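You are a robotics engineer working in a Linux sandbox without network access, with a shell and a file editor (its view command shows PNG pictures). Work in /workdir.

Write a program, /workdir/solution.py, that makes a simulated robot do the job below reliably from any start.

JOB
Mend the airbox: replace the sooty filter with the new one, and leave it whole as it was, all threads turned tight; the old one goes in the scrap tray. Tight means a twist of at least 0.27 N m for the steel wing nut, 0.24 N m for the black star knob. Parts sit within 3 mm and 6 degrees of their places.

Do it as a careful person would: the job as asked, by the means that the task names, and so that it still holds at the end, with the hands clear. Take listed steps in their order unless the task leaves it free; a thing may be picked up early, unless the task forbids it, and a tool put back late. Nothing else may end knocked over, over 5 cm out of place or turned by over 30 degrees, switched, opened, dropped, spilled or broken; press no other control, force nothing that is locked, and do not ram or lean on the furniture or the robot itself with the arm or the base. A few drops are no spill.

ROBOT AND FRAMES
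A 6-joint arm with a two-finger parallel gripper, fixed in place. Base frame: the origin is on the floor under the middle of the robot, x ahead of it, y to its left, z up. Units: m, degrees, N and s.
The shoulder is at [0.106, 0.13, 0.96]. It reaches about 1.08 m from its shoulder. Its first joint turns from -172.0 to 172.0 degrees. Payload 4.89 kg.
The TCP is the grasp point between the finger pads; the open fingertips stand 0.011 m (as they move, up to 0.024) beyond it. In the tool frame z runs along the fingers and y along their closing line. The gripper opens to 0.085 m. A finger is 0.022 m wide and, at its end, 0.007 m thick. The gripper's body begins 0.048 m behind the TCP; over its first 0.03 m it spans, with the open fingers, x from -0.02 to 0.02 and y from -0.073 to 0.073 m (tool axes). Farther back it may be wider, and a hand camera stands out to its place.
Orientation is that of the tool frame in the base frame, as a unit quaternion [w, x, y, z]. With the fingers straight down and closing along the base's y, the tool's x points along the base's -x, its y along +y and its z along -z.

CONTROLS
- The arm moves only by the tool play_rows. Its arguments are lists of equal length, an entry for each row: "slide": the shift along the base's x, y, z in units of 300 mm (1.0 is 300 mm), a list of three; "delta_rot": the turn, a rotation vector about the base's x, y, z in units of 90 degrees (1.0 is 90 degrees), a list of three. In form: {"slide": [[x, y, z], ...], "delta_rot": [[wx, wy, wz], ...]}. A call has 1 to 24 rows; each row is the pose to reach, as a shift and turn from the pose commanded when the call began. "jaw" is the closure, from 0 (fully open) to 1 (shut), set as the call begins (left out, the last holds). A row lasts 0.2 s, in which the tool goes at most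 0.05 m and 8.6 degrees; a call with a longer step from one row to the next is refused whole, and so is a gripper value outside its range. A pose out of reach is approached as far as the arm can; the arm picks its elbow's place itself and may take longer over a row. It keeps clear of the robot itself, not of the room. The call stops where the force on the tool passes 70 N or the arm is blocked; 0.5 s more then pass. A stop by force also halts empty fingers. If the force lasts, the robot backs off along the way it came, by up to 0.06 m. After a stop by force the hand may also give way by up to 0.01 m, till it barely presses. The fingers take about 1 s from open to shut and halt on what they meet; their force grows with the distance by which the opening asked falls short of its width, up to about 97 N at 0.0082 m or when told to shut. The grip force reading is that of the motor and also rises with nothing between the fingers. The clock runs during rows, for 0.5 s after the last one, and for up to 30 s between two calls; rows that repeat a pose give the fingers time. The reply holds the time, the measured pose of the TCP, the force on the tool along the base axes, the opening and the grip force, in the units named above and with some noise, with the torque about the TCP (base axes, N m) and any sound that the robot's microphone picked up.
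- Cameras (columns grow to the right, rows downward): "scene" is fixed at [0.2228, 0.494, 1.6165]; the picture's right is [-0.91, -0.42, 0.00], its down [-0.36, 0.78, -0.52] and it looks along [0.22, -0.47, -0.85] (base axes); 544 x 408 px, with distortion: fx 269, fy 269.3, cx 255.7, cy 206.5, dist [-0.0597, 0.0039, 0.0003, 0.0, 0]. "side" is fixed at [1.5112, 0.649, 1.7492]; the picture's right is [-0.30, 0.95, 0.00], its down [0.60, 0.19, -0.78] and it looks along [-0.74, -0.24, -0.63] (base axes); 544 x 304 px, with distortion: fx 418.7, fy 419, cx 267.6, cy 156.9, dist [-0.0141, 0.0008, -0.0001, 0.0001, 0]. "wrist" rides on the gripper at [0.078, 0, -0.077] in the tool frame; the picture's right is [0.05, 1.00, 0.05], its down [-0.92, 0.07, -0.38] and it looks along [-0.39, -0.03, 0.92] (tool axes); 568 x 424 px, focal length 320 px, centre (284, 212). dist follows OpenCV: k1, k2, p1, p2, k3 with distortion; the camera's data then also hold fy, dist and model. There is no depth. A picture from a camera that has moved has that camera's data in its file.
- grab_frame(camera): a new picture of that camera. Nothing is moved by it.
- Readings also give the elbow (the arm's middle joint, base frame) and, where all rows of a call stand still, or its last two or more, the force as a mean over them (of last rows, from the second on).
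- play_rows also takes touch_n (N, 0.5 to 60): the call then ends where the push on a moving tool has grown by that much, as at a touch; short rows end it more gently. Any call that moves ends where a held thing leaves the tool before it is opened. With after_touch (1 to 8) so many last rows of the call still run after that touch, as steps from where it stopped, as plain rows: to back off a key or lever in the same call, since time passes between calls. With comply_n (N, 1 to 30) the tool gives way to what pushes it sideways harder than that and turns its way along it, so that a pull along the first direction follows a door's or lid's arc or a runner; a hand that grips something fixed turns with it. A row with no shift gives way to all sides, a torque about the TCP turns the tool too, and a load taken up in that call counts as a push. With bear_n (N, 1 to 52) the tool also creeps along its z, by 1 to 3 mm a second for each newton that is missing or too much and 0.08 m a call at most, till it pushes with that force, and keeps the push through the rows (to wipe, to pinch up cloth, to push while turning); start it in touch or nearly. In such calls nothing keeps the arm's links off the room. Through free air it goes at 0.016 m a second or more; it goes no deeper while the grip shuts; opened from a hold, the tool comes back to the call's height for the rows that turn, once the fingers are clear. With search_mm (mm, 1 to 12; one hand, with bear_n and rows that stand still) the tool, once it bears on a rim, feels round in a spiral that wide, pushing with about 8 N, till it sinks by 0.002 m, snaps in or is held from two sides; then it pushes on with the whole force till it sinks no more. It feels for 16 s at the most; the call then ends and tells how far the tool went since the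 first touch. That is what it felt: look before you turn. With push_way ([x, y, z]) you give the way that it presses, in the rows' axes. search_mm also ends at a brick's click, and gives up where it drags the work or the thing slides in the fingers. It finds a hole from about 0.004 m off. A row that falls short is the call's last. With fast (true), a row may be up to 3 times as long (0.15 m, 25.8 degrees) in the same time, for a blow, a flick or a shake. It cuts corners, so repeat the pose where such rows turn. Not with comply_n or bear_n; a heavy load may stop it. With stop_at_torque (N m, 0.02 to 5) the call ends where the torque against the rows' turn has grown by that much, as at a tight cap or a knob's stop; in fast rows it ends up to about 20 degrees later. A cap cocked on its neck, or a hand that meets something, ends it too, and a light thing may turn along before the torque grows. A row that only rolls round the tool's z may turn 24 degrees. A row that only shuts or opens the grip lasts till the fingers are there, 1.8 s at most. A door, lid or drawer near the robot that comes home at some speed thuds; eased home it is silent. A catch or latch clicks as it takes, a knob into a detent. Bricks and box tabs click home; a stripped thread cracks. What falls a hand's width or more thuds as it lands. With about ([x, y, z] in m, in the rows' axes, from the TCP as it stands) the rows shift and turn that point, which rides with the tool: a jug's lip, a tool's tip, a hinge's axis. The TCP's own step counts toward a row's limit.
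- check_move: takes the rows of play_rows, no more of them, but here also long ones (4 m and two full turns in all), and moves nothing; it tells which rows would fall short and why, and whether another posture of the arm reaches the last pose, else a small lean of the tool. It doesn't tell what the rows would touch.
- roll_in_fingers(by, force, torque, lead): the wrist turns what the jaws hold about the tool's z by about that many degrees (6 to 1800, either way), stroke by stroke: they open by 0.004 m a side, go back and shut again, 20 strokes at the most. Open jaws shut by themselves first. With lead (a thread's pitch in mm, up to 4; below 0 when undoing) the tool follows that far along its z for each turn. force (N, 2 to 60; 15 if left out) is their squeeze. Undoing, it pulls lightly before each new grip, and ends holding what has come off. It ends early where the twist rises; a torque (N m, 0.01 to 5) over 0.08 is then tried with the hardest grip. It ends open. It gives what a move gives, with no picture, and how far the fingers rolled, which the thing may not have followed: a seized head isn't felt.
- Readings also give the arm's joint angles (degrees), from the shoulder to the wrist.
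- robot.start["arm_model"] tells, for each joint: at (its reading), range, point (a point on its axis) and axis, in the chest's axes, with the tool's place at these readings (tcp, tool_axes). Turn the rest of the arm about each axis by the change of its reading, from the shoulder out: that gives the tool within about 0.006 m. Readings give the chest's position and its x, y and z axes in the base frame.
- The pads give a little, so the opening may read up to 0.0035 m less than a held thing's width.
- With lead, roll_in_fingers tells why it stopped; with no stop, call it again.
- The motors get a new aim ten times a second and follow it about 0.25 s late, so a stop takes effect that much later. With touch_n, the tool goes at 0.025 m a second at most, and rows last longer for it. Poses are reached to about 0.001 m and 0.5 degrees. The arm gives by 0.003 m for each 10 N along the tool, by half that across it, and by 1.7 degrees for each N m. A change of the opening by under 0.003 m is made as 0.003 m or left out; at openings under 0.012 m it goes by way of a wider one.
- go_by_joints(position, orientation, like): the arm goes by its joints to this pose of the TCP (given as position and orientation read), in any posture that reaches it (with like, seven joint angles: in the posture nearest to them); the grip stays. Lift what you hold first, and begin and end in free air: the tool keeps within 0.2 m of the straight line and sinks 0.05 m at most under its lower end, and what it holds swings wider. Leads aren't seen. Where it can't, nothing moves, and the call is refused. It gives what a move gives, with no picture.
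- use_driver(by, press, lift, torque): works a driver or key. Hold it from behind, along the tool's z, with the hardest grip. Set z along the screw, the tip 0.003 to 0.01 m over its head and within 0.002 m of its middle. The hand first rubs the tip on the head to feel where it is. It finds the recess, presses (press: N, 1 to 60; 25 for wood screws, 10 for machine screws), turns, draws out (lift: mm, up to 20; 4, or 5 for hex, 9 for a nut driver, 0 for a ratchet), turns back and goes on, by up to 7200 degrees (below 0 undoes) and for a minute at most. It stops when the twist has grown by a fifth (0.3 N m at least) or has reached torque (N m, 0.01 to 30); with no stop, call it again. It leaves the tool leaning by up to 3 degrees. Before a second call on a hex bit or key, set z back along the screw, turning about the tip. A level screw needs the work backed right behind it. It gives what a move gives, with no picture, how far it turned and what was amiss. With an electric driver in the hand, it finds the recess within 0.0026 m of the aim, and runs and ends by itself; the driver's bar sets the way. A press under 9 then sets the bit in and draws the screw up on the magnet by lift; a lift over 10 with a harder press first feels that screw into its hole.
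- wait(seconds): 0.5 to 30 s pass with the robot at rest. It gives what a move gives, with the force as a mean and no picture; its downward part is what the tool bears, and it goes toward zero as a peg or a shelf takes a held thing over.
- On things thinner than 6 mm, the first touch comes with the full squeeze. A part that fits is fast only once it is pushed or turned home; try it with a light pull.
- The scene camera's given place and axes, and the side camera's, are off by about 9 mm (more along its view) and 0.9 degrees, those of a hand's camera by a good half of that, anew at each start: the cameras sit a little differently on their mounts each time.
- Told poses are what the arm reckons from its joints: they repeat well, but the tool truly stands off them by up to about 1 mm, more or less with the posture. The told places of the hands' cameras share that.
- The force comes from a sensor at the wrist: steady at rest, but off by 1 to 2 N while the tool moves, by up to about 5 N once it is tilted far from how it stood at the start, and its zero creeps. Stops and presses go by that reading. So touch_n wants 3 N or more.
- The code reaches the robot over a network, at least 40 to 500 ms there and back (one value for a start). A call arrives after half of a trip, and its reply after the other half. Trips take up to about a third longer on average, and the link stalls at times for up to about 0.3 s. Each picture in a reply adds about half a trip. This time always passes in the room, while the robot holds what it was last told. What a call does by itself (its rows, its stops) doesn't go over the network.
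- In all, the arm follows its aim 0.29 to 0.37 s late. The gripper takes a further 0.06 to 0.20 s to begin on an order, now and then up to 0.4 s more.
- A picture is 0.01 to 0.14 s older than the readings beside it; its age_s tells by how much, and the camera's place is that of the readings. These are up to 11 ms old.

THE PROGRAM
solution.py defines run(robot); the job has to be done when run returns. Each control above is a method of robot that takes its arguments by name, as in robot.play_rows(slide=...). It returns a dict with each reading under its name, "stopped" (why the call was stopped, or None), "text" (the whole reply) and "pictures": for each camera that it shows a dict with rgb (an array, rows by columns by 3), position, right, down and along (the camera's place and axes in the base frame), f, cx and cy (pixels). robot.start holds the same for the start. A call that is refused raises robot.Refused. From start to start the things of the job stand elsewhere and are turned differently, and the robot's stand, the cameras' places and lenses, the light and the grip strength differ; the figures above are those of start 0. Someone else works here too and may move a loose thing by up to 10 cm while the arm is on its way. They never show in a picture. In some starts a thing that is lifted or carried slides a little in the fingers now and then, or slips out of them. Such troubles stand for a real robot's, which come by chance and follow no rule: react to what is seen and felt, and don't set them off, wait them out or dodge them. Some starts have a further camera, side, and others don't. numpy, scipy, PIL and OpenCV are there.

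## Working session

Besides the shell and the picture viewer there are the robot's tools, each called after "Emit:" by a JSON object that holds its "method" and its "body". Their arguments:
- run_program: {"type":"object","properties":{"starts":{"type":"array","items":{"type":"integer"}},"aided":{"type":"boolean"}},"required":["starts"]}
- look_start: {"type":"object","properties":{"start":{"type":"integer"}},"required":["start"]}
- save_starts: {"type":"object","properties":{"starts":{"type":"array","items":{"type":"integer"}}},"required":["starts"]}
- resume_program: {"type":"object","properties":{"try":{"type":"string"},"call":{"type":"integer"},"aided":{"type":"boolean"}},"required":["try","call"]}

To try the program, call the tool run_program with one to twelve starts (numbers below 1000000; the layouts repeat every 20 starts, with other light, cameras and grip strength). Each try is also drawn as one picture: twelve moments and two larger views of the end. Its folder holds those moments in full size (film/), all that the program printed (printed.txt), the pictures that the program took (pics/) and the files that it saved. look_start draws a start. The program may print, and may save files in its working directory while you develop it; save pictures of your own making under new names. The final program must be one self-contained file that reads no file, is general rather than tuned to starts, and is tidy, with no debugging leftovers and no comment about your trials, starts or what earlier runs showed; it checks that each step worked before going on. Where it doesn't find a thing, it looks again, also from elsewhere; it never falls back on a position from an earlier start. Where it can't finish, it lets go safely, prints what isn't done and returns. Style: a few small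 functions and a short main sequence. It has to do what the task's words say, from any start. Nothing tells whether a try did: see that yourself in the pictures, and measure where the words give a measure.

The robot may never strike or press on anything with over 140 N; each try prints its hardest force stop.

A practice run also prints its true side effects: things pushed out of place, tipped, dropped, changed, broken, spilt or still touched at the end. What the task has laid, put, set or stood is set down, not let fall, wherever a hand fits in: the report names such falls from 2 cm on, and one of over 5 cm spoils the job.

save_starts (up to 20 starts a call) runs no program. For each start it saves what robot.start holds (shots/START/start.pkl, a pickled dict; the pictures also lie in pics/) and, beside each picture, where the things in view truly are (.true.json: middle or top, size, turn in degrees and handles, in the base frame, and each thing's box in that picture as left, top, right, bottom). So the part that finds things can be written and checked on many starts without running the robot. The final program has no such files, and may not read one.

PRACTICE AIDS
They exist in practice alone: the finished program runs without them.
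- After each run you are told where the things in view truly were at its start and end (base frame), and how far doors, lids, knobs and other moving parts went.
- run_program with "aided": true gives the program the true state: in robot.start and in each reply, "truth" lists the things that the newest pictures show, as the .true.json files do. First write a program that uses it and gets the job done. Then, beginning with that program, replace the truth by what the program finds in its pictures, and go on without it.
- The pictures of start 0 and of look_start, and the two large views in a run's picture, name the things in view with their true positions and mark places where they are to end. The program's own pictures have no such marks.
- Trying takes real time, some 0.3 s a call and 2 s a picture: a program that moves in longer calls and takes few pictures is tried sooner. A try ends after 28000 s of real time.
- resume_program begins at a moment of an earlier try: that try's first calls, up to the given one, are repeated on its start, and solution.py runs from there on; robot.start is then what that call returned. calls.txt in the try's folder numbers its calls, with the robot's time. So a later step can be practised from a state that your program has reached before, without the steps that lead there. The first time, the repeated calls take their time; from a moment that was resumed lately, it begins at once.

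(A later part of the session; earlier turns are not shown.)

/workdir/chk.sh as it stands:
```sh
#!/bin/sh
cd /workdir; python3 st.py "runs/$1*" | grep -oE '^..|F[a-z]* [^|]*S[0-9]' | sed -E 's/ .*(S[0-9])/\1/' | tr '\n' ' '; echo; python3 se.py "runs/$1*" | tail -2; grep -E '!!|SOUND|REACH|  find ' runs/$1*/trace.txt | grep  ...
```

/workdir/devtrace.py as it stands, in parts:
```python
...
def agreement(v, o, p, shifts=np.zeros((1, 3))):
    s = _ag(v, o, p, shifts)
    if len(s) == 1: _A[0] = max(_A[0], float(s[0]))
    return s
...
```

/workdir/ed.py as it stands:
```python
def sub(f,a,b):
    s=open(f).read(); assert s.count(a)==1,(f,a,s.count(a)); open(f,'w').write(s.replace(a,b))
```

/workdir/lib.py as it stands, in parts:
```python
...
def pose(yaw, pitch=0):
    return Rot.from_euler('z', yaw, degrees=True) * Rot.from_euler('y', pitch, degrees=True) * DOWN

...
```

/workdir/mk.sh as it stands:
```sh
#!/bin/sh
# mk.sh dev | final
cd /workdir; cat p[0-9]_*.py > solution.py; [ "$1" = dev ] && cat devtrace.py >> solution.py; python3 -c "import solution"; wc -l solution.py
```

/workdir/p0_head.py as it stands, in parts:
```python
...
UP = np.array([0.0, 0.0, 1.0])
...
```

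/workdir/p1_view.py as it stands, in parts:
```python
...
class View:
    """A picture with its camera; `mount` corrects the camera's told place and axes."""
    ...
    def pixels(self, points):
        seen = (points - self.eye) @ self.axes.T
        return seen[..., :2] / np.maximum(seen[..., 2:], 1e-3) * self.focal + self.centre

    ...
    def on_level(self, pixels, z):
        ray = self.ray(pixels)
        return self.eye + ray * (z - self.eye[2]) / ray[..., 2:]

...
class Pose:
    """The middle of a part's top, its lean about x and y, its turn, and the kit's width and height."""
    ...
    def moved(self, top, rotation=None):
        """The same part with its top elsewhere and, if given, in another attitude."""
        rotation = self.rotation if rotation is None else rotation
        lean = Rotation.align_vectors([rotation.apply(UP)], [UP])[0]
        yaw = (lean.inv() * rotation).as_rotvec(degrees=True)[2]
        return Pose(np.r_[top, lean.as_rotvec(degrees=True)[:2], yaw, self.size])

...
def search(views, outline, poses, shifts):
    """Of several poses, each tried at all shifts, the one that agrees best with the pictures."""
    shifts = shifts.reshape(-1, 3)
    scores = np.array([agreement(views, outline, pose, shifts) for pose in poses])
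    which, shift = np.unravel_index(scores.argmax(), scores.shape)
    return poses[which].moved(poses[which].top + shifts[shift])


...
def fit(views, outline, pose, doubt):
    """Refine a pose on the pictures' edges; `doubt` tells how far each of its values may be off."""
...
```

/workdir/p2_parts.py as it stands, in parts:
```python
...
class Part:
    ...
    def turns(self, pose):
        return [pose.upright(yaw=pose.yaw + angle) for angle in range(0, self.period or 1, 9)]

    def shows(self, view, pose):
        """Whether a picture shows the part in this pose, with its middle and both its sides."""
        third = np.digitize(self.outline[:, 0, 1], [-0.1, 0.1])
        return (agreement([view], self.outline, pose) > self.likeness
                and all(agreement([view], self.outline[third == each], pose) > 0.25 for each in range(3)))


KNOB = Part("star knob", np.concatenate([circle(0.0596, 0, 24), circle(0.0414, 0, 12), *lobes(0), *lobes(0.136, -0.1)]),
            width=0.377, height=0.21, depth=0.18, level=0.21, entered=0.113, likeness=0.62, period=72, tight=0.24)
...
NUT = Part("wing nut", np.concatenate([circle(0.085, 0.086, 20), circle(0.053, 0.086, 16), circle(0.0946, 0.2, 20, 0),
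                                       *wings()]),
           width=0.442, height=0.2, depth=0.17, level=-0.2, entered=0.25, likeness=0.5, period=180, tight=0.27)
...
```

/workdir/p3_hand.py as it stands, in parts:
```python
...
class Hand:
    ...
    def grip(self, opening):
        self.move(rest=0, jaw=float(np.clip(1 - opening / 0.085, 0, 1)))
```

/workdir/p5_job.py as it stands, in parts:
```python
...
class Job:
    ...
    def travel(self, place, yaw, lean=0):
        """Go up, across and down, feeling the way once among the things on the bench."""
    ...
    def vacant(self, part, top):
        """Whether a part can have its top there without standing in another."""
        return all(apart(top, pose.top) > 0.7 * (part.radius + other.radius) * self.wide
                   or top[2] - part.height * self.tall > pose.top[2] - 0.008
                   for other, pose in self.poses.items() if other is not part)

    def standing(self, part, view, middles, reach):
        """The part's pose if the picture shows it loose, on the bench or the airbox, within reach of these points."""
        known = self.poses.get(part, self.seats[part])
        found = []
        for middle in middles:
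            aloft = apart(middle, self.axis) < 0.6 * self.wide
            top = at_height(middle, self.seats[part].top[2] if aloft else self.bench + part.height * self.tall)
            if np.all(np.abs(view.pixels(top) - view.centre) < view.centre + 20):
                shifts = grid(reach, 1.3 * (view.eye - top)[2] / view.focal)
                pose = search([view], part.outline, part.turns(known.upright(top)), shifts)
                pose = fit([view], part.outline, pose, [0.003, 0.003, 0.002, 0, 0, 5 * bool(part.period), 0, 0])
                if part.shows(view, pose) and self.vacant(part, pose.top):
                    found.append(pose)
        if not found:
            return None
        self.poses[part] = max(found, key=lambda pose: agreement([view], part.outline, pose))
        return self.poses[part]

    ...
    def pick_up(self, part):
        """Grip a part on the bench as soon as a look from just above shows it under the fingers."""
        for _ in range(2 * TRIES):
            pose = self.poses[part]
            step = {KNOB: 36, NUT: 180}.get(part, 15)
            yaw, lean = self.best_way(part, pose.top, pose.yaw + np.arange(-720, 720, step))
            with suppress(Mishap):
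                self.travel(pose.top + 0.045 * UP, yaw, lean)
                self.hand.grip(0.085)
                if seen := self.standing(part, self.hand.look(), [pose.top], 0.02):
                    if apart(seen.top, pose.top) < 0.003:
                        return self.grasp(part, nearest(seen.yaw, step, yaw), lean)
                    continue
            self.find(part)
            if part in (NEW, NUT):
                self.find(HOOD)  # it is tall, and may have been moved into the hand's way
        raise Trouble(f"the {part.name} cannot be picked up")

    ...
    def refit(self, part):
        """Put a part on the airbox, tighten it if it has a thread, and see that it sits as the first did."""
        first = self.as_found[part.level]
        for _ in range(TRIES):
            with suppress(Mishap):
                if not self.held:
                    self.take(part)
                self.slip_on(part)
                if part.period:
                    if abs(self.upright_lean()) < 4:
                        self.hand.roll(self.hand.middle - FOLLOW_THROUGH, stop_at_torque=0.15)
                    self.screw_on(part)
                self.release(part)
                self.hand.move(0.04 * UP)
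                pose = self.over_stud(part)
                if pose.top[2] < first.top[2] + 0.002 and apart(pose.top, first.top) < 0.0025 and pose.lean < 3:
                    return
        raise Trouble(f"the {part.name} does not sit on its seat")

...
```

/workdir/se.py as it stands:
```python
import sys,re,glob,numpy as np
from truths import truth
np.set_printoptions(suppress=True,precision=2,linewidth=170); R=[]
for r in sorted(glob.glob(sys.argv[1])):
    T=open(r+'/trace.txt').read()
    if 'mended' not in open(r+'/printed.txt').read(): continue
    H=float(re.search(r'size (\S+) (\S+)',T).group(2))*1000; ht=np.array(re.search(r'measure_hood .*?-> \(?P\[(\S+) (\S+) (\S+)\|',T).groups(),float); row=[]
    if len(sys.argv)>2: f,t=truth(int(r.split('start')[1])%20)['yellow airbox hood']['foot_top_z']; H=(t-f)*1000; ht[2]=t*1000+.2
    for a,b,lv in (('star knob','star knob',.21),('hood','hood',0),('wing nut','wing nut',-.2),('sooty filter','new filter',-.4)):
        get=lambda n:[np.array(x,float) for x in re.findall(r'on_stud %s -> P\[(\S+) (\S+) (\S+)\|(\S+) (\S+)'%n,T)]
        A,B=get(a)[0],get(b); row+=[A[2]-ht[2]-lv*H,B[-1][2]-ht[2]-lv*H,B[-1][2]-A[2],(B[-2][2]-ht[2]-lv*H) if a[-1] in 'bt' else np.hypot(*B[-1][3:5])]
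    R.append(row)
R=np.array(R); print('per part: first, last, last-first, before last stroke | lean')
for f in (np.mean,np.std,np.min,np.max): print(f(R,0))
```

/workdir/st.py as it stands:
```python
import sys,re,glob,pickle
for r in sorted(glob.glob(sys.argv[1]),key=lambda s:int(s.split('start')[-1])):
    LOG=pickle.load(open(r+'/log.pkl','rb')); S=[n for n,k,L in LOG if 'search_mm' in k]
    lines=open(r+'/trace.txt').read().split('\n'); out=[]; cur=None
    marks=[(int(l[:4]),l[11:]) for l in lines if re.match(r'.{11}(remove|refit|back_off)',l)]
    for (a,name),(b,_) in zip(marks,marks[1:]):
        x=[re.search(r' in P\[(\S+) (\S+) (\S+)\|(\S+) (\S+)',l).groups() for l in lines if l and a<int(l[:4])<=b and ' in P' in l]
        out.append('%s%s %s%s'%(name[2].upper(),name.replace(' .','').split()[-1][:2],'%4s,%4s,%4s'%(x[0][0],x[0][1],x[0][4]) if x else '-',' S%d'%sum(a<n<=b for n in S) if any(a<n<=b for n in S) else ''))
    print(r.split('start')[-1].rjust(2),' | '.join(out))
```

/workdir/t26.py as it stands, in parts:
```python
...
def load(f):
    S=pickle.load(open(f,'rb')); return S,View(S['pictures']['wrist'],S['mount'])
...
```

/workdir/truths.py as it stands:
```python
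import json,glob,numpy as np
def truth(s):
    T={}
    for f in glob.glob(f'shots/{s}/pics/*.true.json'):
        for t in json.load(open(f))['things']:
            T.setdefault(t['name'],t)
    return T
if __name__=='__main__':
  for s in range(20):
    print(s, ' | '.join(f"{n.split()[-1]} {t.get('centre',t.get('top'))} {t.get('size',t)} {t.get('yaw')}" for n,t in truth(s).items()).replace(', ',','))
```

Emit:
{"method": "run_program", "body": {"starts": [56,57,75,80,81,82,83,84,85,86,88,89]}}

```text
start 56: the program ran to its end; ended at 1235 s after 609 calls; force stops 0; side effects: none; picture: runs/033_start56/film.png
truly, at the start (base frame, m): new filter middle [0.565, 0.428, 0.744], turned -104.0 degrees; yellow airbox hood middle [0.44, 0.493, 0.82], turned 46.0 degrees; black star knob middle [0.44, 0.493, 0.869], turned -41.0 degrees; scrap top [0.573, 0.698, 0.723], turned 50.0 degrees; airbox leaflet middle [0.277, 0.703, 0.855], turned 45.0 degrees
truly, at the end (base frame, m): new filter middle [0.44, 0.492, 0.805], turned -63.0 degrees; yellow airbox hood middle [0.44, 0.492, 0.82], turned 46.0 degrees; black star knob middle [0.44, 0.493, 0.869], turned -166.0 degrees; sooty filter middle [0.573, 0.7, 0.747], turned 46.0 degrees; scrap top [0.573, 0.698, 0.723], turned 50.0 degrees; airbox leaflet middle [0.277, 0.703, 0.855], turned 45.0 degrees; scrap tray middle [0.573, 0.698, 0.733], turned 50.0 degrees
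The airbox is mended.

start 57: the program ran to its end; ended at 1047 s after 580 calls; force stops 0; side effects: none; picture: runs/033_start57/film.png
truly, at the start (base frame, m): new filter middle [0.557, 0.405, 0.674], turned 142.0 degrees; yellow airbox hood middle [0.379, 0.454, 0.748], turned 52.0 degrees; black star knob middle [0.379, 0.454, 0.798], turned 52.0 degrees; scrap top [0.503, 0.576, 0.652], turned 22.0 degrees; scrap tray middle [0.503, 0.576, 0.661], turned 22.0 degrees
truly, at the end (base frame, m): new filter middle [0.378, 0.454, 0.731], turned 147.0 degrees; yellow airbox hood middle [0.379, 0.454, 0.748], turned 52.0 degrees; black star knob middle [0.379, 0.454, 0.798], turned 113.0 degrees; sooty filter middle [0.502, 0.577, 0.677], turned 52.0 degrees; scrap top [0.503, 0.576, 0.652], turned 22.0 degrees; scrap tray middle [0.503, 0.576, 0.661], turned 22.0 degrees; airbox leaflet middle [0.158, 0.61, 0.762], turned 46.0 degrees
The airbox is mended.

start 75: the program ran to its end; ended at 1194 s after 638 calls; force stops 0; side effects: none; picture: runs/033_start75/film.png
truly, at the start (base frame, m): new filter middle [0.551, 0.652, 0.863], turned -58.0 degrees; yellow airbox hood middle [0.321, 0.572, 0.951], turned 51.0 degrees; black star knob middle [0.321, 0.572, 1.011], turned 51.0 degrees; scrap top [0.427, 0.705, 0.837], turned 61.0 degrees
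truly, at the end (base frame, m): new filter middle [0.321, 0.572, 0.932], turned 3.0 degrees; yellow airbox hood middle [0.322, 0.572, 0.951], turned 51.0 degrees; black star knob middle [0.321, 0.572, 1.011], turned -109.0 degrees; sooty filter middle [0.427, 0.705, 0.867], turned 51.0 degrees; scrap top [0.427, 0.705, 0.837], turned 61.0 degrees; scrap tray middle [0.427, 0.705, 0.849], turned 61.0 degrees; airbox leaflet middle [0.156, 0.832, 0.971], turned 58.0 degrees
The airbox is mended.

start 80: the program ran to its end; ended at 1130 s after 620 calls; force stops 0; side effects: none; picture: runs/033_start80/film.png
truly, at the start (base frame, m): new filter middle [0.642, 0.434, 0.806], turned -89.0 degrees; yellow airbox hood middle [0.478, 0.456, 0.884], turned 47.0 degrees; black star knob middle [0.478, 0.456, 0.934], turned 96.0 degrees; scrap top [0.693, 0.608, 0.786], turned -112.0 degrees; airbox leaflet middle [0.267, 0.589, 0.919], turned 46.0 degrees
truly, at the end (base frame, m): new filter middle [0.478, 0.457, 0.868], turned -91.0 degrees; yellow airbox hood middle [0.479, 0.456, 0.884], turned 47.0 degrees; black star knob middle [0.478, 0.456, 0.933], turned -133.0 degrees; sooty filter middle [0.694, 0.607, 0.81], turned -27.0 degrees; scrap top [0.693, 0.609, 0.786], turned -112.0 degrees; airbox leaflet middle [0.267, 0.589, 0.919], turned 46.0 degrees; scrap tray middle [0.693, 0.609, 0.797], turned -112.0 degrees
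The airbox is mended.

start 81: the program ran to its end; ended at 1086 s after 553 calls; force stops 0; side effects: none; picture: runs/033_start81/film.png
truly, at the start (base frame, m): new filter middle [0.711, 0.496, 0.749], turned -71.0 degrees; yellow airbox hood middle [0.555, 0.468, 0.825], turned 43.0 degrees; black star knob middle [0.555, 0.468, 0.876], turned 40.0 degrees; scrap top [0.672, 0.67, 0.729], turned 37.0 degrees
truly, at the end (base frame, m): new filter middle [0.555, 0.469, 0.809], turned -66.0 degrees; yellow airbox hood middle [0.555, 0.469, 0.825], turned 42.0 degrees; black star knob middle [0.555, 0.468, 0.874], turned 164.0 degrees; sooty filter middle [0.671, 0.67, 0.754], turned -39.0 degrees; scrap top [0.672, 0.67, 0.729], turned 37.0 degrees; airbox leaflet middle [0.424, 0.698, 0.844], turned 42.0 degrees; scrap tray middle [0.672, 0.67, 0.74], turned 37.0 degrees
The airbox is mended.

start 82: the program ran to its end; ended at 1253 s after 648 calls; force stops 0; side effects: none; picture: runs/033_start82/film.png
truly, at the start (base frame, m): new filter middle [0.508, 0.409, 0.638], turned -139.0 degrees; yellow airbox hood middle [0.398, 0.473, 0.707], turned 39.0 degrees; black star knob middle [0.398, 0.473, 0.752], turned -93.0 degrees; scrap top [0.527, 0.619, 0.62], turned 34.0 degrees
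truly, at the end (base frame, m): new filter middle [0.398, 0.472, 0.693], turned -136.0 degrees; yellow airbox hood middle [0.398, 0.473, 0.707], turned 39.0 degrees; black star knob middle [0.398, 0.473, 0.75], turned -75.0 degrees; sooty filter middle [0.527, 0.619, 0.642], turned 56.0 degrees; scrap top [0.528, 0.619, 0.62], turned 34.0 degrees; airbox leaflet middle [0.251, 0.65, 0.733], turned 40.0 degrees; scrap tray middle [0.528, 0.619, 0.63], turned 34.0 degrees; gold friction plate middle [0.711, 0.622, 0.621], turned 12.0 degrees
The airbox is mended.

start 83: the program ran to its end; ended at 1112 s after 591 calls; force stops 0; side effects: none; picture: runs/033_start83/film.png
truly, at the start (base frame, m): new filter middle [0.669, 0.396, 0.705], turned -86.0 degrees; yellow airbox hood middle [0.426, 0.424, 0.782], turned 45.0 degrees; black star knob middle [0.426, 0.424, 0.832], turned -9.0 degrees; scrap top [0.592, 0.58, 0.684], turned 57.0 degrees; airbox leaflet middle [0.272, 0.635, 0.81], turned 36.0 degrees; door lever middle [-0.197, 0.435, 0.997], turned to -0.0 degrees (shut 0.0, open 40.0)
truly, at the end (base frame, m): new filter middle [0.427, 0.424, 0.765], turned -80.0 degrees; yellow airbox hood middle [0.427, 0.425, 0.782], turned 43.0 degrees; black star knob middle [0.426, 0.424, 0.831], turned -136.0 degrees; sooty filter middle [0.592, 0.581, 0.709], turned 45.0 degrees; scrap top [0.592, 0.58, 0.684], turned 57.0 degrees; airbox leaflet middle [0.272, 0.635, 0.81], turned 36.0 degrees; scrap tray middle [0.592, 0.58, 0.696], turned 57.0 degrees
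truly, parts that move: door lever turns from 0 (shut) to 40 (open) degrees: -0 at the start, -0 to -0 on the way, -0 at the end
The airbox is mended.

start 84: the program ran to its end; ended at 1064 s after 614 calls; force stops 0; side effects: none; picture: runs/033_start84/film.png
truly, at the start (base frame, m): new filter middle [0.705, 0.436, 0.882], turned -62.0 degrees; yellow airbox hood middle [0.493, 0.44, 0.968], turned 38.0 degrees; black star knob middle [0.493, 0.44, 1.023], turned 63.0 degrees; scrap top [0.597, 0.588, 0.86], turned 33.0 degrees
truly, at the end (base frame, m): new filter middle [0.492, 0.44, 0.95], turned -55.0 degrees; yellow airbox hood middle [0.493, 0.44, 0.968], turned 39.0 degrees; black star knob middle [0.493, 0.44, 1.022], turned 80.0 degrees; sooty filter middle [0.597, 0.591, 0.887], turned 38.0 degrees; scrap top [0.597, 0.588, 0.86], turned 33.0 degrees; airbox leaflet middle [0.355, 0.656, 1.007], turned 39.0 degrees; scrap tray middle [0.597, 0.588, 0.872], turned 33.0 degrees
The airbox is mended.

start 85: the program ran to its end; ended at 1117 s after 541 calls; force stops 0; side effects: none; picture: runs/033_start85/film.png
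truly, at the start (base frame, m): new filter middle [0.505, 0.447, 0.742], turned 157.0 degrees; yellow airbox hood middle [0.314, 0.486, 0.825], turned 49.0 degrees; black star knob middle [0.314, 0.486, 0.883], turned 43.0 degrees; scrap top [0.417, 0.631, 0.718], turned -138.0 degrees; airbox leaflet middle [0.106, 0.642, 0.844], turned 36.0 degrees
truly, at the end (base frame, m): new filter middle [0.314, 0.486, 0.807], turned 162.0 degrees; yellow airbox hood middle [0.314, 0.486, 0.825], turned 49.0 degrees; black star knob middle [0.314, 0.486, 0.882], turned 142.0 degrees; sooty filter middle [0.418, 0.633, 0.746], turned 49.0 degrees; scrap top [0.417, 0.631, 0.718], turned -138.0 degrees; airbox leaflet middle [0.106, 0.642, 0.844], turned 36.0 degrees; scrap tray middle [0.417, 0.631, 0.729], turned -138.0 degrees
The airbox is mended.

start 86: the program ran to its end; ended at 1068 s after 588 calls; force stops 0; side effects: none; picture: runs/033_start86/film.png
truly, at the start (base frame, m): new filter middle [0.625, 0.75, 0.628], turned -50.0 degrees; yellow airbox hood middle [0.406, 0.653, 0.698], turned 51.0 degrees; black star knob middle [0.406, 0.653, 0.745], turned 51.0 degrees; scrap top [0.468, 0.826, 0.608], turned 53.0 degrees; door lever middle [-0.182, 0.568, 0.899], turned to -0.0 degrees (shut 0.0, open 40.0)
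truly, at the end (base frame, m): new filter middle [0.405, 0.653, 0.683], turned 26.0 degrees; yellow airbox hood middle [0.405, 0.652, 0.698], turned 50.0 degrees; black star knob middle [0.406, 0.653, 0.745], turned -145.0 degrees; sooty filter middle [0.466, 0.827, 0.632], turned -9.0 degrees; scrap top [0.468, 0.826, 0.608], turned 53.0 degrees; airbox leaflet middle [0.237, 0.834, 0.723], turned 50.0 degrees; scrap tray middle [0.468, 0.826, 0.618], turned 53.0 degrees
truly, parts that move: door lever turns from 0 (shut) to 40 (open) degrees: -0 at the start, -0 to -0 on the way, -0 at the end
The airbox is mended.

start 88: the program ran to its end; ended at 1229 s after 611 calls; force stops 0; side effects: none; picture: runs/033_start88/film.png
truly, at the start (base frame, m): new filter middle [0.659, 0.494, 0.712], turned -11.0 degrees; yellow airbox hood middle [0.518, 0.499, 0.781], turned 46.0 degrees; black star knob middle [0.518, 0.499, 0.827], turned 103.0 degrees; scrap top [0.621, 0.626, 0.694], turned 46.0 degrees
truly, at the end (base frame, m): new filter middle [0.517, 0.5, 0.766], turned -7.0 degrees; yellow airbox hood middle [0.517, 0.5, 0.781], turned 46.0 degrees; black star knob middle [0.518, 0.499, 0.825], turned 137.0 degrees; sooty filter middle [0.621, 0.627, 0.716], turned 46.0 degrees; scrap top [0.621, 0.626, 0.694], turned 46.0 degrees; scrap tray middle [0.621, 0.626, 0.703], turned 46.0 degrees; airbox leaflet middle [0.37, 0.711, 0.811], turned 42.0 degrees; gold friction plate middle [0.783, 0.629, 0.694], turned 80.0 degrees
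The airbox is mended.

start 89: the program ran to its end; ended at 1102 s after 601 calls; force stops 0; side effects: none; picture: runs/033_start89/film.png
truly, at the start (base frame, m): new filter middle [0.662, 0.469, 0.774], turned -1.0 degrees; yellow airbox hood middle [0.438, 0.469, 0.857], turned 50.0 degrees; black star knob middle [0.438, 0.469, 0.916], turned -116.0 degrees; scrap top [0.592, 0.605, 0.75], turned 72.0 degrees; airbox leaflet middle [0.275, 0.679, 0.886], turned 52.0 degrees
truly, at the end (base frame, m): new filter middle [0.438, 0.469, 0.838], turned 11.0 degrees; yellow airbox hood middle [0.438, 0.47, 0.857], turned 49.0 degrees; black star knob middle [0.438, 0.469, 0.914], turned 98.0 degrees; sooty filter middle [0.591, 0.607, 0.778], turned 50.0 degrees; scrap top [0.592, 0.605, 0.75], turned 72.0 degrees; airbox leaflet middle [0.275, 0.679, 0.886], turned 52.0 degrees; scrap tray middle [0.592, 0.605, 0.761], turned 72.0 degrees
The airbox is mended.
```

```bash
cd /workdir; ./chk.sh 033; grep -h 'draw_tight' runs/03[23]*/trace.txt | cut -c25-160 | grep -E 'False|F[23][0-9] '; grep -c 'spot_airbox' runs/03[123]*/trace.txt | cut -d: -f2 | tr '\n' ' '
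```

```text
56 FfiS1 57 FknS1 75 80 FknS1 81 82 83 FhoS1 FknS1 84 FhoS1 FknS1 85 86 88 FhoS1 FknS1 89 
[-0.16 -0.96 -1.7  -0.36 -0.8   0.1  -0.8   0.14 -0.56 -1.06 -3.8  -0.46 -0.5  -0.8  -0.9   0.4 ]
[ 2.33  0.83 -0.1   1.16  2.2   2.9   0.9   0.81  2.74  0.14  0.7   0.7   1.72  0.92  0.3   0.98]
start81: 248   489  see_held !! Mishap('the sooty filter is not in the fingers') 0.00
start82: 269   507  see_held !! Mishap('the sooty filter is not in the fingers') 0.00
start82: 324   603   find wing nut
start82: 328   611   find hood
start86: 307   544   find wing nut
start86: 312   552   find hood
start86: 319   578   find wing nut
start86: 324   584   find hood
wing nut -0.02 -> True 29 47 60 54 68 open 0.0147 F39 REST 0.51
wing nut -0.03 -> True 27 44 58 68 79 open 0.0147 F38 REST 0.47
star knob -0.04 -> True -8 11 31 39 41 68 66 open 0.0308 F38 REST 0.27
wing nut 0.01 -> True 15 35 46 55 72 65 open 0.0149 F30 REST 0.43
star knob 0 -> True 1 10 20 28 35 40 47 43 open 0.0307 F30 REST 0.17
2 2 2 2 2 2 2 2 2 2 2 2 2 2 2 2 2 2 2 2 2 2 2 2 2 2 2 2 2 2 2 2 2 2 2 2 
```

```bash
cd /workdir && sed -n '/refit wing/,/slip_on wing/p' runs/033_start86/trace.txt | cut -c1-110; grep -B4 -A7 '!!' runs/033_start81/trace.txt | cut -c1-130;  grep -B4 -A7 '!!' runs/033_start82/trace.txt | cut -c1-130; cat se.py; grep -A8 'slip_on hood' runs/033_start8[348]/trace.txt | cut -c10-170 | sed 's,/trace.txt,,'
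```

```text
 301   535 refit wing nut
 301   535  pick_up wing nut
 301   535   best_way wing nut [0.5431, 0.6367, 0.6215] [-727.7642, -547.7642, -367.7642, -187.7642, -7.7642, 
 307   544   on_bench wing nut . . 0.02 -> None a=0.08
 307   544   find wing nut
 312   552    on_bench wing nut . .. 0.025 -> P[474.2 609.0 610.5|0.0 0.0 y-7] a=0.79
 312   552   find hood
 315   566    on_bench hood . .. 0.025 -> P[467.4 525.9 681.4|0.0 0.0 y6] a=0.92
 315   566   best_way wing nut [0.4742, 0.609, 0.6105] [-726.5694, -546.5694, -366.5694, -186.5694, -6.5694, 1
 319   578   find wing nut
 324   584    on_bench wing nut . .. 0.025 -> P[473.8 607.0 620.9|0.0 0.0 y-7] a=0.81
 324   584   find hood
 327   599    on_bench hood . .. 0.025 -> P[467.6 525.9 681.5|0.0 0.0 y6] a=0.92
 327   599   best_way wing nut [0.4738, 0.607, 0.6209] [-726.718, -546.718, -366.718, -186.718, -6.718, 173.28
 333   612   on_bench wing nut . . 0.02 -> P[475.3 607.2 621.6|0.0 0.0 y-7] a=0.83
 336   618   grasp wing nut 173.4 0 -> None
 338   621  see_held  -> P[474.5 607.3 791.8|-0.8 -0.9 y-6] a=0.72 in P[0.9 -0.1 -10.5|0.5 1.3 y-179] F52
 338   621  slip_on wing nut
 239   470  best_way sooty filter [0.6716, 0.6718, 0.7776] .. 0 -> (77.75,10)
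 243   478  on_stud sooty filter -> P[555.3 468.0 834.1|0.2 -0.5 y-3] a=0.80
 246   485  grasp sooty filter 152.9 10 -> None
 247   485  STOP stopped in row 7: the held thing left the tool; the commanded pose is now the measured one
 248   489  see_held !! Mishap('the sooty filter is not in the fingers') 0.00
 251   494  tray_spot sooty filter -> [0.6715, 0.6717, 0.7291]
 251   494  best_way sooty filter [0.6715, 0.6717, 0.7776] .. 0 -> (77.75,10)
 255   501  on_stud sooty filter -> P[555.6 468.5 833.6|0.2 0.9 y-3] a=0.78
 258   509  grasp sooty filter 152.7 10 -> None
 260   511  see_held  -> P[554.1 469.1 957.8|0.6 1.6 y-3] a=0.69 in P[1.0 0.2 -2.4|0.2 8.6 y-155] F19
 260   511  set_down sooty filter [0.6715, 0.6717, 0.7291]
 260   511   best_way sooty filter [0.6715, 0.6717, 0.7776] .. 8.574 -> (62.75,8.574)
 260   489  best_way sooty filter [0.5267, 0.6206, 0.6637] .. 0 -> (147.8,0)
 264   496  on_stud sooty filter -> P[398.0 472.8 714.7|-0.4 -0.9 y-6] a=0.76
 267   503  grasp sooty filter 148.1 0 -> None
 268   503  STOP stopped in row 7: the held thing left the tool; the commanded pose is now the measured one
 269   507  see_held !! Mishap('the sooty filter is not in the fingers') 0.00
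 272   512  tray_spot sooty filter -> [0.5266, 0.6206, 0.6208]
 272   512  best_way sooty filter [0.5266, 0.6206, 0.6637] .. 0 -> (147.8,0)
 276   519  on_stud sooty filter -> P[396.7 473.0 713.5|0.4 0.5 y-6] a=0.72
 279   526  grasp sooty filter 148.1 0 -> None
 281   528  see_held  -> P[396.4 473.6 819.0|0.7 0.3 y-6] a=0.85 in P[0.7 -0.3 -12.9|-0.8 -0.6 y-154] F26
 281   528  set_down sooty filter [0.5266, 0.6206, 0.6208]
 281   528   best_way sooty filter [0.5266, 0.6206, 0.6637] .. 0 -> (147.8,0)
import sys,re,glob,numpy as np
from truths import truth
np.set_printoptions(suppress=True,precision=2,linewidth=170); R=[]
for r in sorted(glob.glob(sys.argv[1])):
    T=open(r+'/trace.txt').read()
    if 'mended' not in open(r+'/printed.txt').read(): continue
    H=float(re.search(r'size (\S+) (\S+)',T).group(2))*1000; ht=np.array(re.search(r'measure_hood .*?-> \(?P\[(\S+) (\S+) (\S+)\|',T).groups(),float); row=[]
    if len(sys.argv)>2: f,t=truth(int(r.split('start')[1])%20)['yellow airbox hood']['foot_top_z']; H=(t-f)*1000; ht[2]=t*1000+.2
    for a,b,lv in (('star knob','star knob',.21),('hood','hood',0),('wing nut','wing nut',-.2),('sooty filter','new filter',-.4)):
        get=lambda n:[np.array(x,float) for x in re.findall(r'on_stud %s -> P\[(\S+) (\S+) (\S+)\|(\S+) (\S+)'%n,T)]
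        A,B=get(a)[0],get(b); row+=[A[2]-ht[2]-lv*H,B[-1][2]-ht[2]-lv*H,B[-1][2]-A[2],(B[-2][2]-ht[2]-lv*H) if a[-1] in 'bt' else np.hypot(*B[-1][3:5])]
    R.append(row)
R=np.array(R); print('per part: first, last, last-first, before last stroke | lean')
for f in (np.mean,np.std,np.min,np.max): print(f(R,0))
start83: 453   832  slip_on hood
start83- 456   835   see_held  -> P[426.0 423.6 927.1|-0.2 -0.4 y1] a=0.83 in P[0.1 0.3 -3.2|-0.3 0.3 y-149] F20
start83- 460   844   see_held  -> P[426.4 424.7 835.6|0.3 -0.8 y1] a=0.85 in P[0.4 0.3 -3.4|-0.5 0.5 y-149] F20
start83- 464   865   see_held  -> P[426.6 424.4 822.2|0.1 0.1 y-1] a=0.78 in P[1.2 0.3 1.1|-0.2 -0.3 y-149] F19
start83- 469   871  on_stud hood -> P[426.9 424.4 823.5|0.1 0.3 y1] a=0.83
start83- 469   871 refit star knob
start83- 469   871  pick_up star knob
start83- 469   871   best_way star knob [0.4079, 0.2646, 0.6963] .. -> (155.6,0)
start83- 475   881   on_bench star knob . . 0.02 -> P[407.7 264.3 696.2|0.0 0.0 y-96] a=0.88

start84: 491   826  slip_on hood
start84- 494   829   see_held  -> P[493.0 439.7 1124.4|0.3 -0.0 y-6] a=0.81 in P[-0.1 0.3 -0.2|-0.5 0.1 y-150] F24
start84- 498   839   see_held  -> P[493.2 440.2 1014.1|0.2 -0.3 y-5] a=0.75 in P[-0.4 0.1 0.1|-0.3 -0.1 y-149] F24
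start84- 502   858   see_held  -> P[493.9 439.5 1013.7|0.3 0.4 y-6] a=0.76 in P[-0.3 0.5 0.3|-0.1 -0.3 y-149] F24
start84- 507   863  on_stud hood -> P[494.4 439.8 1015.1|0.4 0.7 y-6] a=0.83
start84- 507   863 refit star knob
start84- 507   863  pick_up star knob
start84- 507   863   best_way star knob [0.4191, 0.2725, 0.8741] .. -> (149.6,0)
start84- 513   872   on_bench star knob . . 0.02 -> P[419.2 272.5 874.4|0.0 0.0 y-66] a=0.87

start88: 476   939  slip_on hood
start88- 479   943   see_held  -> P[518.6 499.9 912.9|0.4 -0.3 y1] a=0.84 in P[0.4 0.4 -5.2|-0.3 0.3 y-150] F29
start88- 483   953   see_held  -> P[518.1 500.5 829.8|-0.3 -0.4 y1] a=0.84 in P[0.4 0.1 -4.9|-0.5 0.2 y-150] F30
start88- 487   974   see_held  -> P[517.4 500.0 818.2|0.1 -0.3 y0] a=0.76 in P[0.1 0.1 -4.1|-0.2 -1.1 y-150] F30
start88- 492   981  on_stud hood -> P[517.8 499.9 819.4|0.1 -0.1 y1] a=0.80
start88- 492   981 refit star knob
start88- 492   981  pick_up star knob
start88- 492   981   best_way star knob [0.4678, 0.3428, 0.7053] .. -> (155.2,0)
start88- 498   992   on_bench star knob . . 0.02 -> P[467.9 342.7 705.7|0.0 0.0 y-97] a=0.93
```

```bash
cd /workdir && python3 - <<'EOF'
from ed import sub
sub('p5_job.py','''                if part.shows(view, pose) and self.vacant(part, pose.top):
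                    found.append(pose)
        if not found:
            return None
        self.poses[part] = max(found, key=lambda pose: agreement([view], part.outline, pose))
''','''                top = view.on_level(view.pixels(pose.top), np.clip(pose.top[2], top[2] - 0.001, top[2] + 0.005))
                if part.shows(view, pose) and self.vacant(part, top):
                    found.append((agreement([view], part.outline, pose), pose.moved(top)))
        if not found:
            return None
        self.poses[part] = max(found, key=lambda each: each[0])[1]
''')
sub('p5_job.py','''                self.travel(pose.top + 0.045 * UP, yaw, lean)
                self.hand.grip(0.085)
''','''                self.hand.grip(part.width * self.wide + 0.02)
                self.travel(pose.top + 0.045 * UP, yaw, lean)
''')
EOF
awk 'length>120{print FILENAME": "FNR}' p[0-9]_*.py; ./mk.sh dev
```

```text
1005 solution.py
```

Emit:
{"method": "run_program", "body": {"starts": [90,91,92,93,94,95,96,97,98,99,106,107]}}

```text
start 90: the program ran to its end; ended at 1195 s after 603 calls; force stops 0; side effects: none; picture: runs/034_start90/film.png
truly, at the start (base frame, m): new filter middle [0.493, 0.565, 0.659], turned -74.0 degrees; yellow airbox hood middle [0.317, 0.561, 0.729], turned 51.0 degrees; black star knob middle [0.317, 0.561, 0.777], turned 51.0 degrees; scrap top [0.386, 0.468, 0.639], turned -35.0 degrees
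truly, at the end (base frame, m): new filter middle [0.318, 0.561, 0.714], turned -81.0 degrees; yellow airbox hood middle [0.318, 0.561, 0.729], turned 51.0 degrees; black star knob middle [0.317, 0.561, 0.777], turned 169.0 degrees; sooty filter middle [0.384, 0.468, 0.663], turned 51.0 degrees; scrap top [0.386, 0.468, 0.639], turned -35.0 degrees; scrap tray middle [0.386, 0.468, 0.648], turned -35.0 degrees; airbox leaflet middle [0.221, 0.754, 0.745], turned 40.0 degrees; gold friction plate middle [0.621, 0.731, 0.639], turned 83.0 degrees; white rope pulley middle [0.542, 0.847, 0.647], turned 95.0 degrees
The airbox is mended.

start 91: the program ran to its end; ended at 1068 s after 557 calls; force stops 0; side effects: none; picture: runs/034_start91/film.png
truly, at the start (base frame, m): new filter middle [0.531, 0.619, 0.806], turned 31.0 degrees; yellow airbox hood middle [0.352, 0.618, 0.889], turned 51.0 degrees; black star knob middle [0.352, 0.618, 0.944], turned 51.0 degrees; scrap top [0.46, 0.826, 0.783], turned 35.0 degrees
truly, at the end (base frame, m): new filter middle [0.352, 0.618, 0.87], turned 26.0 degrees; yellow airbox hood middle [0.353, 0.618, 0.889], turned 51.0 degrees; black star knob middle [0.352, 0.618, 0.944], turned 114.0 degrees; sooty filter middle [0.458, 0.829, 0.811], turned -24.0 degrees; scrap top [0.46, 0.826, 0.783], turned 35.0 degrees; airbox leaflet middle [0.115, 0.783, 0.923], turned 47.0 degrees; scrap tray middle [0.46, 0.826, 0.794], turned 35.0 degrees
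The airbox is mended.

start 92: the program ran to its end; ended at 939 s after 544 calls; force stops 0; side effects: none; picture: runs/034_start92/film.png
truly, at the start (base frame, m): new filter middle [0.771, 0.579, 0.721], turned 13.0 degrees; yellow airbox hood middle [0.488, 0.529, 0.797], turned 45.0 degrees; black star knob middle [0.488, 0.529, 0.847], turned 45.0 degrees; scrap top [0.656, 0.698, 0.7], turned 71.0 degrees; door lever middle [-0.231, 0.449, 1.004], turned to -0.0 degrees (shut 0.0, open 40.0)
truly, at the end (base frame, m): new filter middle [0.488, 0.53, 0.781], turned 138.0 degrees; yellow airbox hood middle [0.488, 0.53, 0.797], turned 46.0 degrees; black star knob middle [0.488, 0.529, 0.847], turned 175.0 degrees; sooty filter middle [0.656, 0.7, 0.725], turned -27.0 degrees; scrap top [0.656, 0.698, 0.7], turned 71.0 degrees; airbox leaflet middle [0.284, 0.694, 0.832], turned 44.0 degrees; scrap tray middle [0.656, 0.698, 0.711], turned 71.0 degrees
truly, parts that move: door lever turns from 0 (shut) to 40 (open) degrees: -0 at the start, -0 to -0 on the way, -0 at the end
The airbox is mended.

start 93: the program ran to its end; ended at 1002 s after 558 calls; force stops 0; side effects: none; picture: runs/034_start93/film.png
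truly, at the start (base frame, m): new filter middle [0.691, 0.521, 0.742], turned -148.0 degrees; yellow airbox hood middle [0.506, 0.441, 0.811], turned 40.0 degrees; black star knob middle [0.506, 0.441, 0.857], turned -126.0 degrees; scrap top [0.624, 0.625, 0.723], turned 71.0 degrees
truly, at the end (base frame, m): new filter middle [0.506, 0.441, 0.796], turned -133.0 degrees; yellow airbox hood middle [0.506, 0.442, 0.811], turned 40.0 degrees; black star knob middle [0.506, 0.441, 0.856], turned 47.0 degrees; sooty filter middle [0.623, 0.626, 0.745], turned 44.0 degrees; scrap top [0.624, 0.625, 0.723], turned 71.0 degrees; airbox leaflet middle [0.309, 0.591, 0.837], turned 44.0 degrees; scrap tray middle [0.624, 0.625, 0.733], turned 71.0 degrees
truly, parts that move: door lever turns from 0 (shut) to 40 (open) degrees: -0 at the start, -0 to -0 on the way, -0 at the end
The airbox is mended.

start 94: the program ran to its end; ended at 1121 s after 635 calls; force stops 0; side effects: none; picture: runs/034_start94/film.png
truly, at the start (base frame, m): new filter middle [0.592, 0.421, 0.787], turned 110.0 degrees; yellow airbox hood middle [0.465, 0.465, 0.866], turned 48.0 degrees; black star knob middle [0.465, 0.465, 0.917], turned 48.0 degrees; scrap top [0.563, 0.588, 0.766], turned 34.0 degrees; airbox leaflet middle [0.335, 0.666, 0.896], turned 42.0 degrees; scrap tray middle [0.563, 0.588, 0.778], turned 34.0 degrees
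truly, at the end (base frame, m): new filter middle [0.465, 0.465, 0.849], turned 149.0 degrees; yellow airbox hood middle [0.466, 0.465, 0.866], turned 48.0 degrees; black star knob middle [0.465, 0.465, 0.917], turned -16.0 degrees; sooty filter middle [0.562, 0.59, 0.792], turned 47.0 degrees; scrap top [0.563, 0.589, 0.766], turned 34.0 degrees; airbox leaflet middle [0.335, 0.666, 0.896], turned 42.0 degrees; scrap tray middle [0.563, 0.589, 0.778], turned 34.0 degrees; gold friction plate middle [0.756, 0.587, 0.766], turned 56.0 degrees
The airbox is mended.

start 95: the program ran to its end; ended at 1361 s after 643 calls; force stops 0; side effects: none; picture: runs/034_start95/film.png
truly, at the start (base frame, m): new filter middle [0.551, 0.651, 0.863], turned -58.0 degrees; yellow airbox hood middle [0.322, 0.572, 0.951], turned 51.0 degrees; black star knob middle [0.322, 0.572, 1.011], turned 51.0 degrees; scrap top [0.427, 0.704, 0.837], turned 61.0 degrees
truly, at the end (base frame, m): new filter middle [0.321, 0.573, 0.932], turned -7.0 degrees; yellow airbox hood middle [0.322, 0.573, 0.951], turned 51.0 degrees; black star knob middle [0.322, 0.572, 1.011], turned -109.0 degrees; sooty filter middle [0.427, 0.706, 0.867], turned 51.0 degrees; scrap top [0.427, 0.705, 0.837], turned 61.0 degrees; scrap tray middle [0.427, 0.705, 0.849], turned 61.0 degrees; airbox leaflet middle [0.157, 0.832, 0.971], turned 58.0 degrees
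The airbox is mended.

start 96: the program ran to its end; ended at 1271 s after 626 calls; force stops 0; side effects: none; picture: runs/034_start96/film.png
truly, at the start (base frame, m): new filter middle [0.565, 0.428, 0.744], turned -104.0 degrees; yellow airbox hood middle [0.44, 0.493, 0.82], turned 46.0 degrees; black star knob middle [0.44, 0.493, 0.869], turned -41.0 degrees; scrap top [0.573, 0.698, 0.723], turned 50.0 degrees
truly, at the end (base frame, m): new filter middle [0.44, 0.493, 0.805], turned 136.0 degrees; yellow airbox hood middle [0.44, 0.493, 0.82], turned 46.0 degrees; black star knob middle [0.44, 0.493, 0.869], turned -166.0 degrees; sooty filter middle [0.572, 0.699, 0.747], turned 46.0 degrees; scrap top [0.573, 0.699, 0.723], turned 51.0 degrees; airbox leaflet middle [0.276, 0.703, 0.855], turned 45.0 degrees; scrap tray middle [0.573, 0.699, 0.733], turned 51.0 degrees
The airbox is mended.

start 97: the program ran to its end; ended at 1155 s after 594 calls; force stops 0; side effects: none; picture: runs/034_start97/film.png
truly, at the start (base frame, m): new filter middle [0.557, 0.405, 0.674], turned 142.0 degrees; yellow airbox hood middle [0.379, 0.454, 0.748], turned 52.0 degrees; black star knob middle [0.379, 0.454, 0.798], turned 52.0 degrees; scrap top [0.502, 0.576, 0.652], turned 22.0 degrees
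truly, at the end (base frame, m): new filter middle [0.379, 0.454, 0.731], turned 24.0 degrees; yellow airbox hood middle [0.379, 0.454, 0.748], turned 52.0 degrees; black star knob middle [0.379, 0.454, 0.798], turned -115.0 degrees; sooty filter middle [0.502, 0.577, 0.677], turned 51.0 degrees; scrap top [0.503, 0.577, 0.652], turned 22.0 degrees; scrap tray middle [0.503, 0.577, 0.661], turned 22.0 degrees; airbox leaflet middle [0.158, 0.61, 0.762], turned 46.0 degrees
The airbox is mended.

start 98: the program ran to its end; ended at 954 s after 562 calls; force stops 0; side effects: none; picture: runs/034_start98/film.png
truly, at the start (base frame, m): new filter middle [0.577, 0.451, 0.756], turned -22.0 degrees; yellow airbox hood middle [0.433, 0.416, 0.839], turned 39.0 degrees; black star knob middle [0.433, 0.416, 0.896], turned 115.0 degrees; scrap top [0.581, 0.622, 0.732], turned 28.0 degrees
truly, at the end (base frame, m): new filter middle [0.434, 0.416, 0.82], turned -25.0 degrees; yellow airbox hood middle [0.434, 0.416, 0.839], turned 40.0 degrees; black star knob middle [0.433, 0.416, 0.895], turned 74.0 degrees; sooty filter middle [0.581, 0.624, 0.761], turned 39.0 degrees; scrap top [0.581, 0.622, 0.732], turned 28.0 degrees; airbox leaflet middle [0.246, 0.666, 0.856], turned 36.0 degrees; scrap tray middle [0.581, 0.622, 0.744], turned 28.0 degrees
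The airbox is mended.

start 99: the program ran to its end; ended at 1303 s after 599 calls; force stops 0; side effects: none; picture: runs/034_start99/film.png
truly, at the start (base frame, m): new filter middle [0.607, 0.504, 0.86], turned -174.0 degrees; yellow airbox hood middle [0.412, 0.446, 0.952], turned 40.0 degrees; black star knob middle [0.412, 0.446, 1.013], turned 142.0 degrees; scrap top [0.54, 0.398, 0.834], turned 147.0 degrees; airbox leaflet middle [0.194, 0.622, 0.99], turned 45.0 degrees; door lever middle [-0.254, 0.488, 1.185], turned to -0.0 degrees (shut 0.0, open 40.0)
truly, at the end (base frame, m): new filter middle [0.412, 0.447, 0.932], turned -97.0 degrees; yellow airbox hood middle [0.412, 0.447, 0.952], turned 40.0 degrees; black star knob middle [0.412, 0.446, 1.012], turned 102.0 degrees; sooty filter middle [0.541, 0.402, 0.864], turned 40.0 degrees; scrap top [0.541, 0.399, 0.834], turned 147.0 degrees; scrap tray middle [0.541, 0.399, 0.846], turned 147.0 degrees; airbox leaflet middle [0.194, 0.622, 0.99], turned 45.0 degrees
truly, parts that move: door lever turns from 0 (shut) to 40 (open) degrees: -0 at the start, -0 to -0 on the way, -0 at the end
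The airbox is mended.

start 106: the program ran to its end; ended at 1062 s after 569 calls; force stops 0; side effects: none; picture: runs/034_start106/film.png
truly, at the start (base frame, m): new filter middle [0.625, 0.75, 0.628], turned -50.0 degrees; yellow airbox hood middle [0.406, 0.653, 0.698], turned 51.0 degrees; black star knob middle [0.406, 0.653, 0.745], turned 51.0 degrees; scrap top [0.468, 0.826, 0.608], turned 53.0 degrees
truly, at the end (base frame, m): new filter middle [0.405, 0.653, 0.683], turned 45.0 degrees; yellow airbox hood middle [0.406, 0.653, 0.698], turned 51.0 degrees; black star knob middle [0.406, 0.653, 0.745], turned -159.0 degrees; sooty filter middle [0.466, 0.827, 0.632], turned 6.0 degrees; scrap top [0.468, 0.826, 0.608], turned 53.0 degrees; airbox leaflet middle [0.237, 0.834, 0.723], turned 50.0 degrees; scrap tray middle [0.468, 0.826, 0.618], turned 53.0 degrees
The airbox is mended.

start 107: the program ran to its end; ended at 1158 s after 603 calls; force stops 0; side effects: none; picture: runs/034_start107/film.png
truly, at the start (base frame, m): new filter middle [0.591, 0.204, 0.716], turned 15.0 degrees; yellow airbox hood middle [0.478, 0.318, 0.794], turned 38.0 degrees; black star knob middle [0.478, 0.318, 0.846], turned -19.0 degrees; scrap top [0.639, 0.452, 0.694], turned 26.0 degrees; airbox leaflet middle [0.371, 0.523, 0.817], turned 43.0 degrees
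truly, at the end (base frame, m): new filter middle [0.478, 0.318, 0.778], turned 46.0 degrees; yellow airbox hood middle [0.478, 0.318, 0.794], turned 38.0 degrees; black star knob middle [0.478, 0.318, 0.845], turned -111.0 degrees; sooty filter middle [0.639, 0.453, 0.72], turned 38.0 degrees; scrap top [0.639, 0.452, 0.694], turned 26.0 degrees; airbox leaflet middle [0.371, 0.523, 0.817], turned 43.0 degrees; scrap tray middle [0.639, 0.452, 0.705], turned 26.0 degrees; gold friction plate middle [0.805, 0.407, 0.695], turned 5.0 degrees
The airbox is mended.
```

```bash
cd /workdir; ./chk.sh 034; grep -h 'draw_tight' runs/034*/trace.txt | cut -c25-160 | grep -E 'False|F[23][0-9] '; for p in 'star knob' 'wing nut' hood 'new filter'; do echo $p $(grep -h "on_bench $p . . 0.02 -> P" runs/034*/trace.txt | grep -o 'a=[0-9.]*' | sort | head -3) $(grep -h "on_bench $p . . 0.02 " runs/034*/trace.txt | wc -l); done
```

```text
90 FfiS1 91 92 93 FfiS1 FknS1 94 FknS1 95 96 97 98 99 10 FfiS1 FknS1 10 
[-0.62 -0.26 -1.6  -0.42 -0.2   0.   -0.6   0.14 -0.5  -0.76 -2.   -0.98 -0.56 -1.46 -0.9   0.32]
[2.29 0.69 0.6  1.29 2.2  1.9  0.5  0.6  1.26 0.42 0.5  0.56 1.04 0.6  0.2  0.85]
start92: 273   468   find hood
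start93: 290   510   find wing nut
start93: 294   515   find hood
start95: 347   728   find wing nut
start95: 351   736   find hood
start96: 316   617   find wing nut
start96: 321   625   find hood
wing nut 0.04 -> True 30 42 48 60 75 open 0.0143 F38 REST 0.43
star knob 0.04 -> True -8 11 10 25 39 42 43 53 open 0.0301 F37 REST 0.20
wing nut -0.02 -> True 23 43 54 62 73 open 0.0147 F38 REST 0.39
star knob -0.02 -> True -10 22 25 21 50 43 69 55 open 0.0315 F37 REST 0.26
wing nut 0 -> True 34 22 41 71 53 81 open 0.0148 F39 REST 0.43
star knob 0.02 -> True -9 21 5 23 43 46 29 68 59 open 0.0316 F39 REST 0.20
star knob -0.01 -> True 3 -17 35 35 60 53 open 0.034 F39 REST 0.21
star knob a=0.81 a=0.82 a=0.84 12
wing nut a=0.74 a=0.79 a=0.80 15
hood a=0.88 a=0.89 a=0.90 12
new filter a=0.93 a=0.93 a=0.94 13
```

```bash
cd /workdir && cat > t29.py <<'EOF'
import pickle,numpy as np,cv2,glob,re,sys,time
exec(''.join(open(f).read() for f in sorted(glob.glob('p[0-9]_*.py'))))
R={NUT:[],KNOB:[]}; TR={NUT:[],KNOB:[]}
def th(v,part,p):
    t=np.digitize(part.outline[:,0,1],[-.1,.1]); s=[agreement([v],part.outline[t==e],p)[0] for e in range(3)]; return agreement([v],part.outline,p)[0],min(s),(s[0]+s[2])/2
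for d in sorted(glob.glob('runs/03[34]*')):
    T=open(d+'/trace.txt').read()
    W,H,rear,B=map(float,re.search(r'size ([\d.]+) ([\d.]+) rear (\S+) bench ([\d.]+)',T).groups())
    axis=np.array(re.search(r'on_stud star knob -> P\[(\S+) (\S+) (\S+)\|',T).groups(),float)/1000
    for part,under in ((NUT,'sooty filter'),(KNOB,'hood')):
        for name,out in ((under,R),(part.name,TR)):
            ns=re.findall(r'^ *(\d+) .*on_stud %s'%name,T,re.M)
            for n in ns[:1] if out is R else ns[::3]:
                S=pickle.load(open(d+'/snap_%04d.pkl'%int(n),'rb')); v=View(S['pictures']['wrist'],S['mount'])
                seat=Pose(np.r_[axis+(part.level-.21)*H*UP,0,0,0,W,H])
                lifts=np.outer(np.arange(-.006,axis[2]-.07*H+part.height*H-seat.top[2],.0004),UP)
                p=fit([v],part.outline,search([v],part.outline,part.turns(seat),lifts),[0,0,.002,0,0,5,0,0]); out[part].append(th(v,part,p))
for p in R:
    print(p.name,'absent',np.percentile(R[p],[50,90,100],axis=0).T.round(2).tolist(),'\n   there',np.percentile(TR[p],[0,2,50],axis=0).T.round(2).tolist())
EOF
OMP_NUM_THREADS=1 python3 t29.py
```

```text
wing nut absent [[0.19, 0.21, 0.23], [0.03, 0.07, 0.09], [0.52, 0.6, 0.78]] 
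   there [[0.45, 0.49, 0.63], [0.33, 0.38, 0.51], [0.5, 0.56, 0.79]]
star knob absent [[0.15, 0.18, 0.24], [0.06, 0.13, 0.15], [0.12, 0.21, 0.27]] 
   there [[0.68, 0.71, 0.83], [0.2, 0.3, 0.74], [0.46, 0.52, 0.78]]
```

```bash
cd /workdir && python3 - <<'EOF'
from ed import sub
sub('p5_job.py','first = self.as_found[part.level]','first = self.as_found.get(part.level, self.seats[part])')
EOF
./mk.sh final; awk 'length>120{print FILENAME": "FNR}' solution.py; python3 - <<'EOF'
import re,collections,ast
s=open('/workdir/solution.py').read(); c=collections.Counter(re.findall(r'\w+',s)); t=ast.parse(s)
names={n.name for n in ast.walk(t) if isinstance(n,(ast.FunctionDef,ast.ClassDef))}|{n.id for n in ast.walk(t) if isinstance(n,ast.Name) and isinstance(n.ctx,ast.Store)}|{a.asname or a.name for n in ast.walk(t) if isinstance(n,(ast.Import,ast.ImportFrom)) for a in n.names}
print('used once:',[n for n in names if c[n]<2])
EOF
grep -nE 'open\(|pickle|truth|print\(' solution.py
```

```text
939 solution.py
used once: []
935:        print("The airbox is mended.")
937:        print(f"Stopped: {trouble}. Not done: {'; '.join(steps)}.")
```

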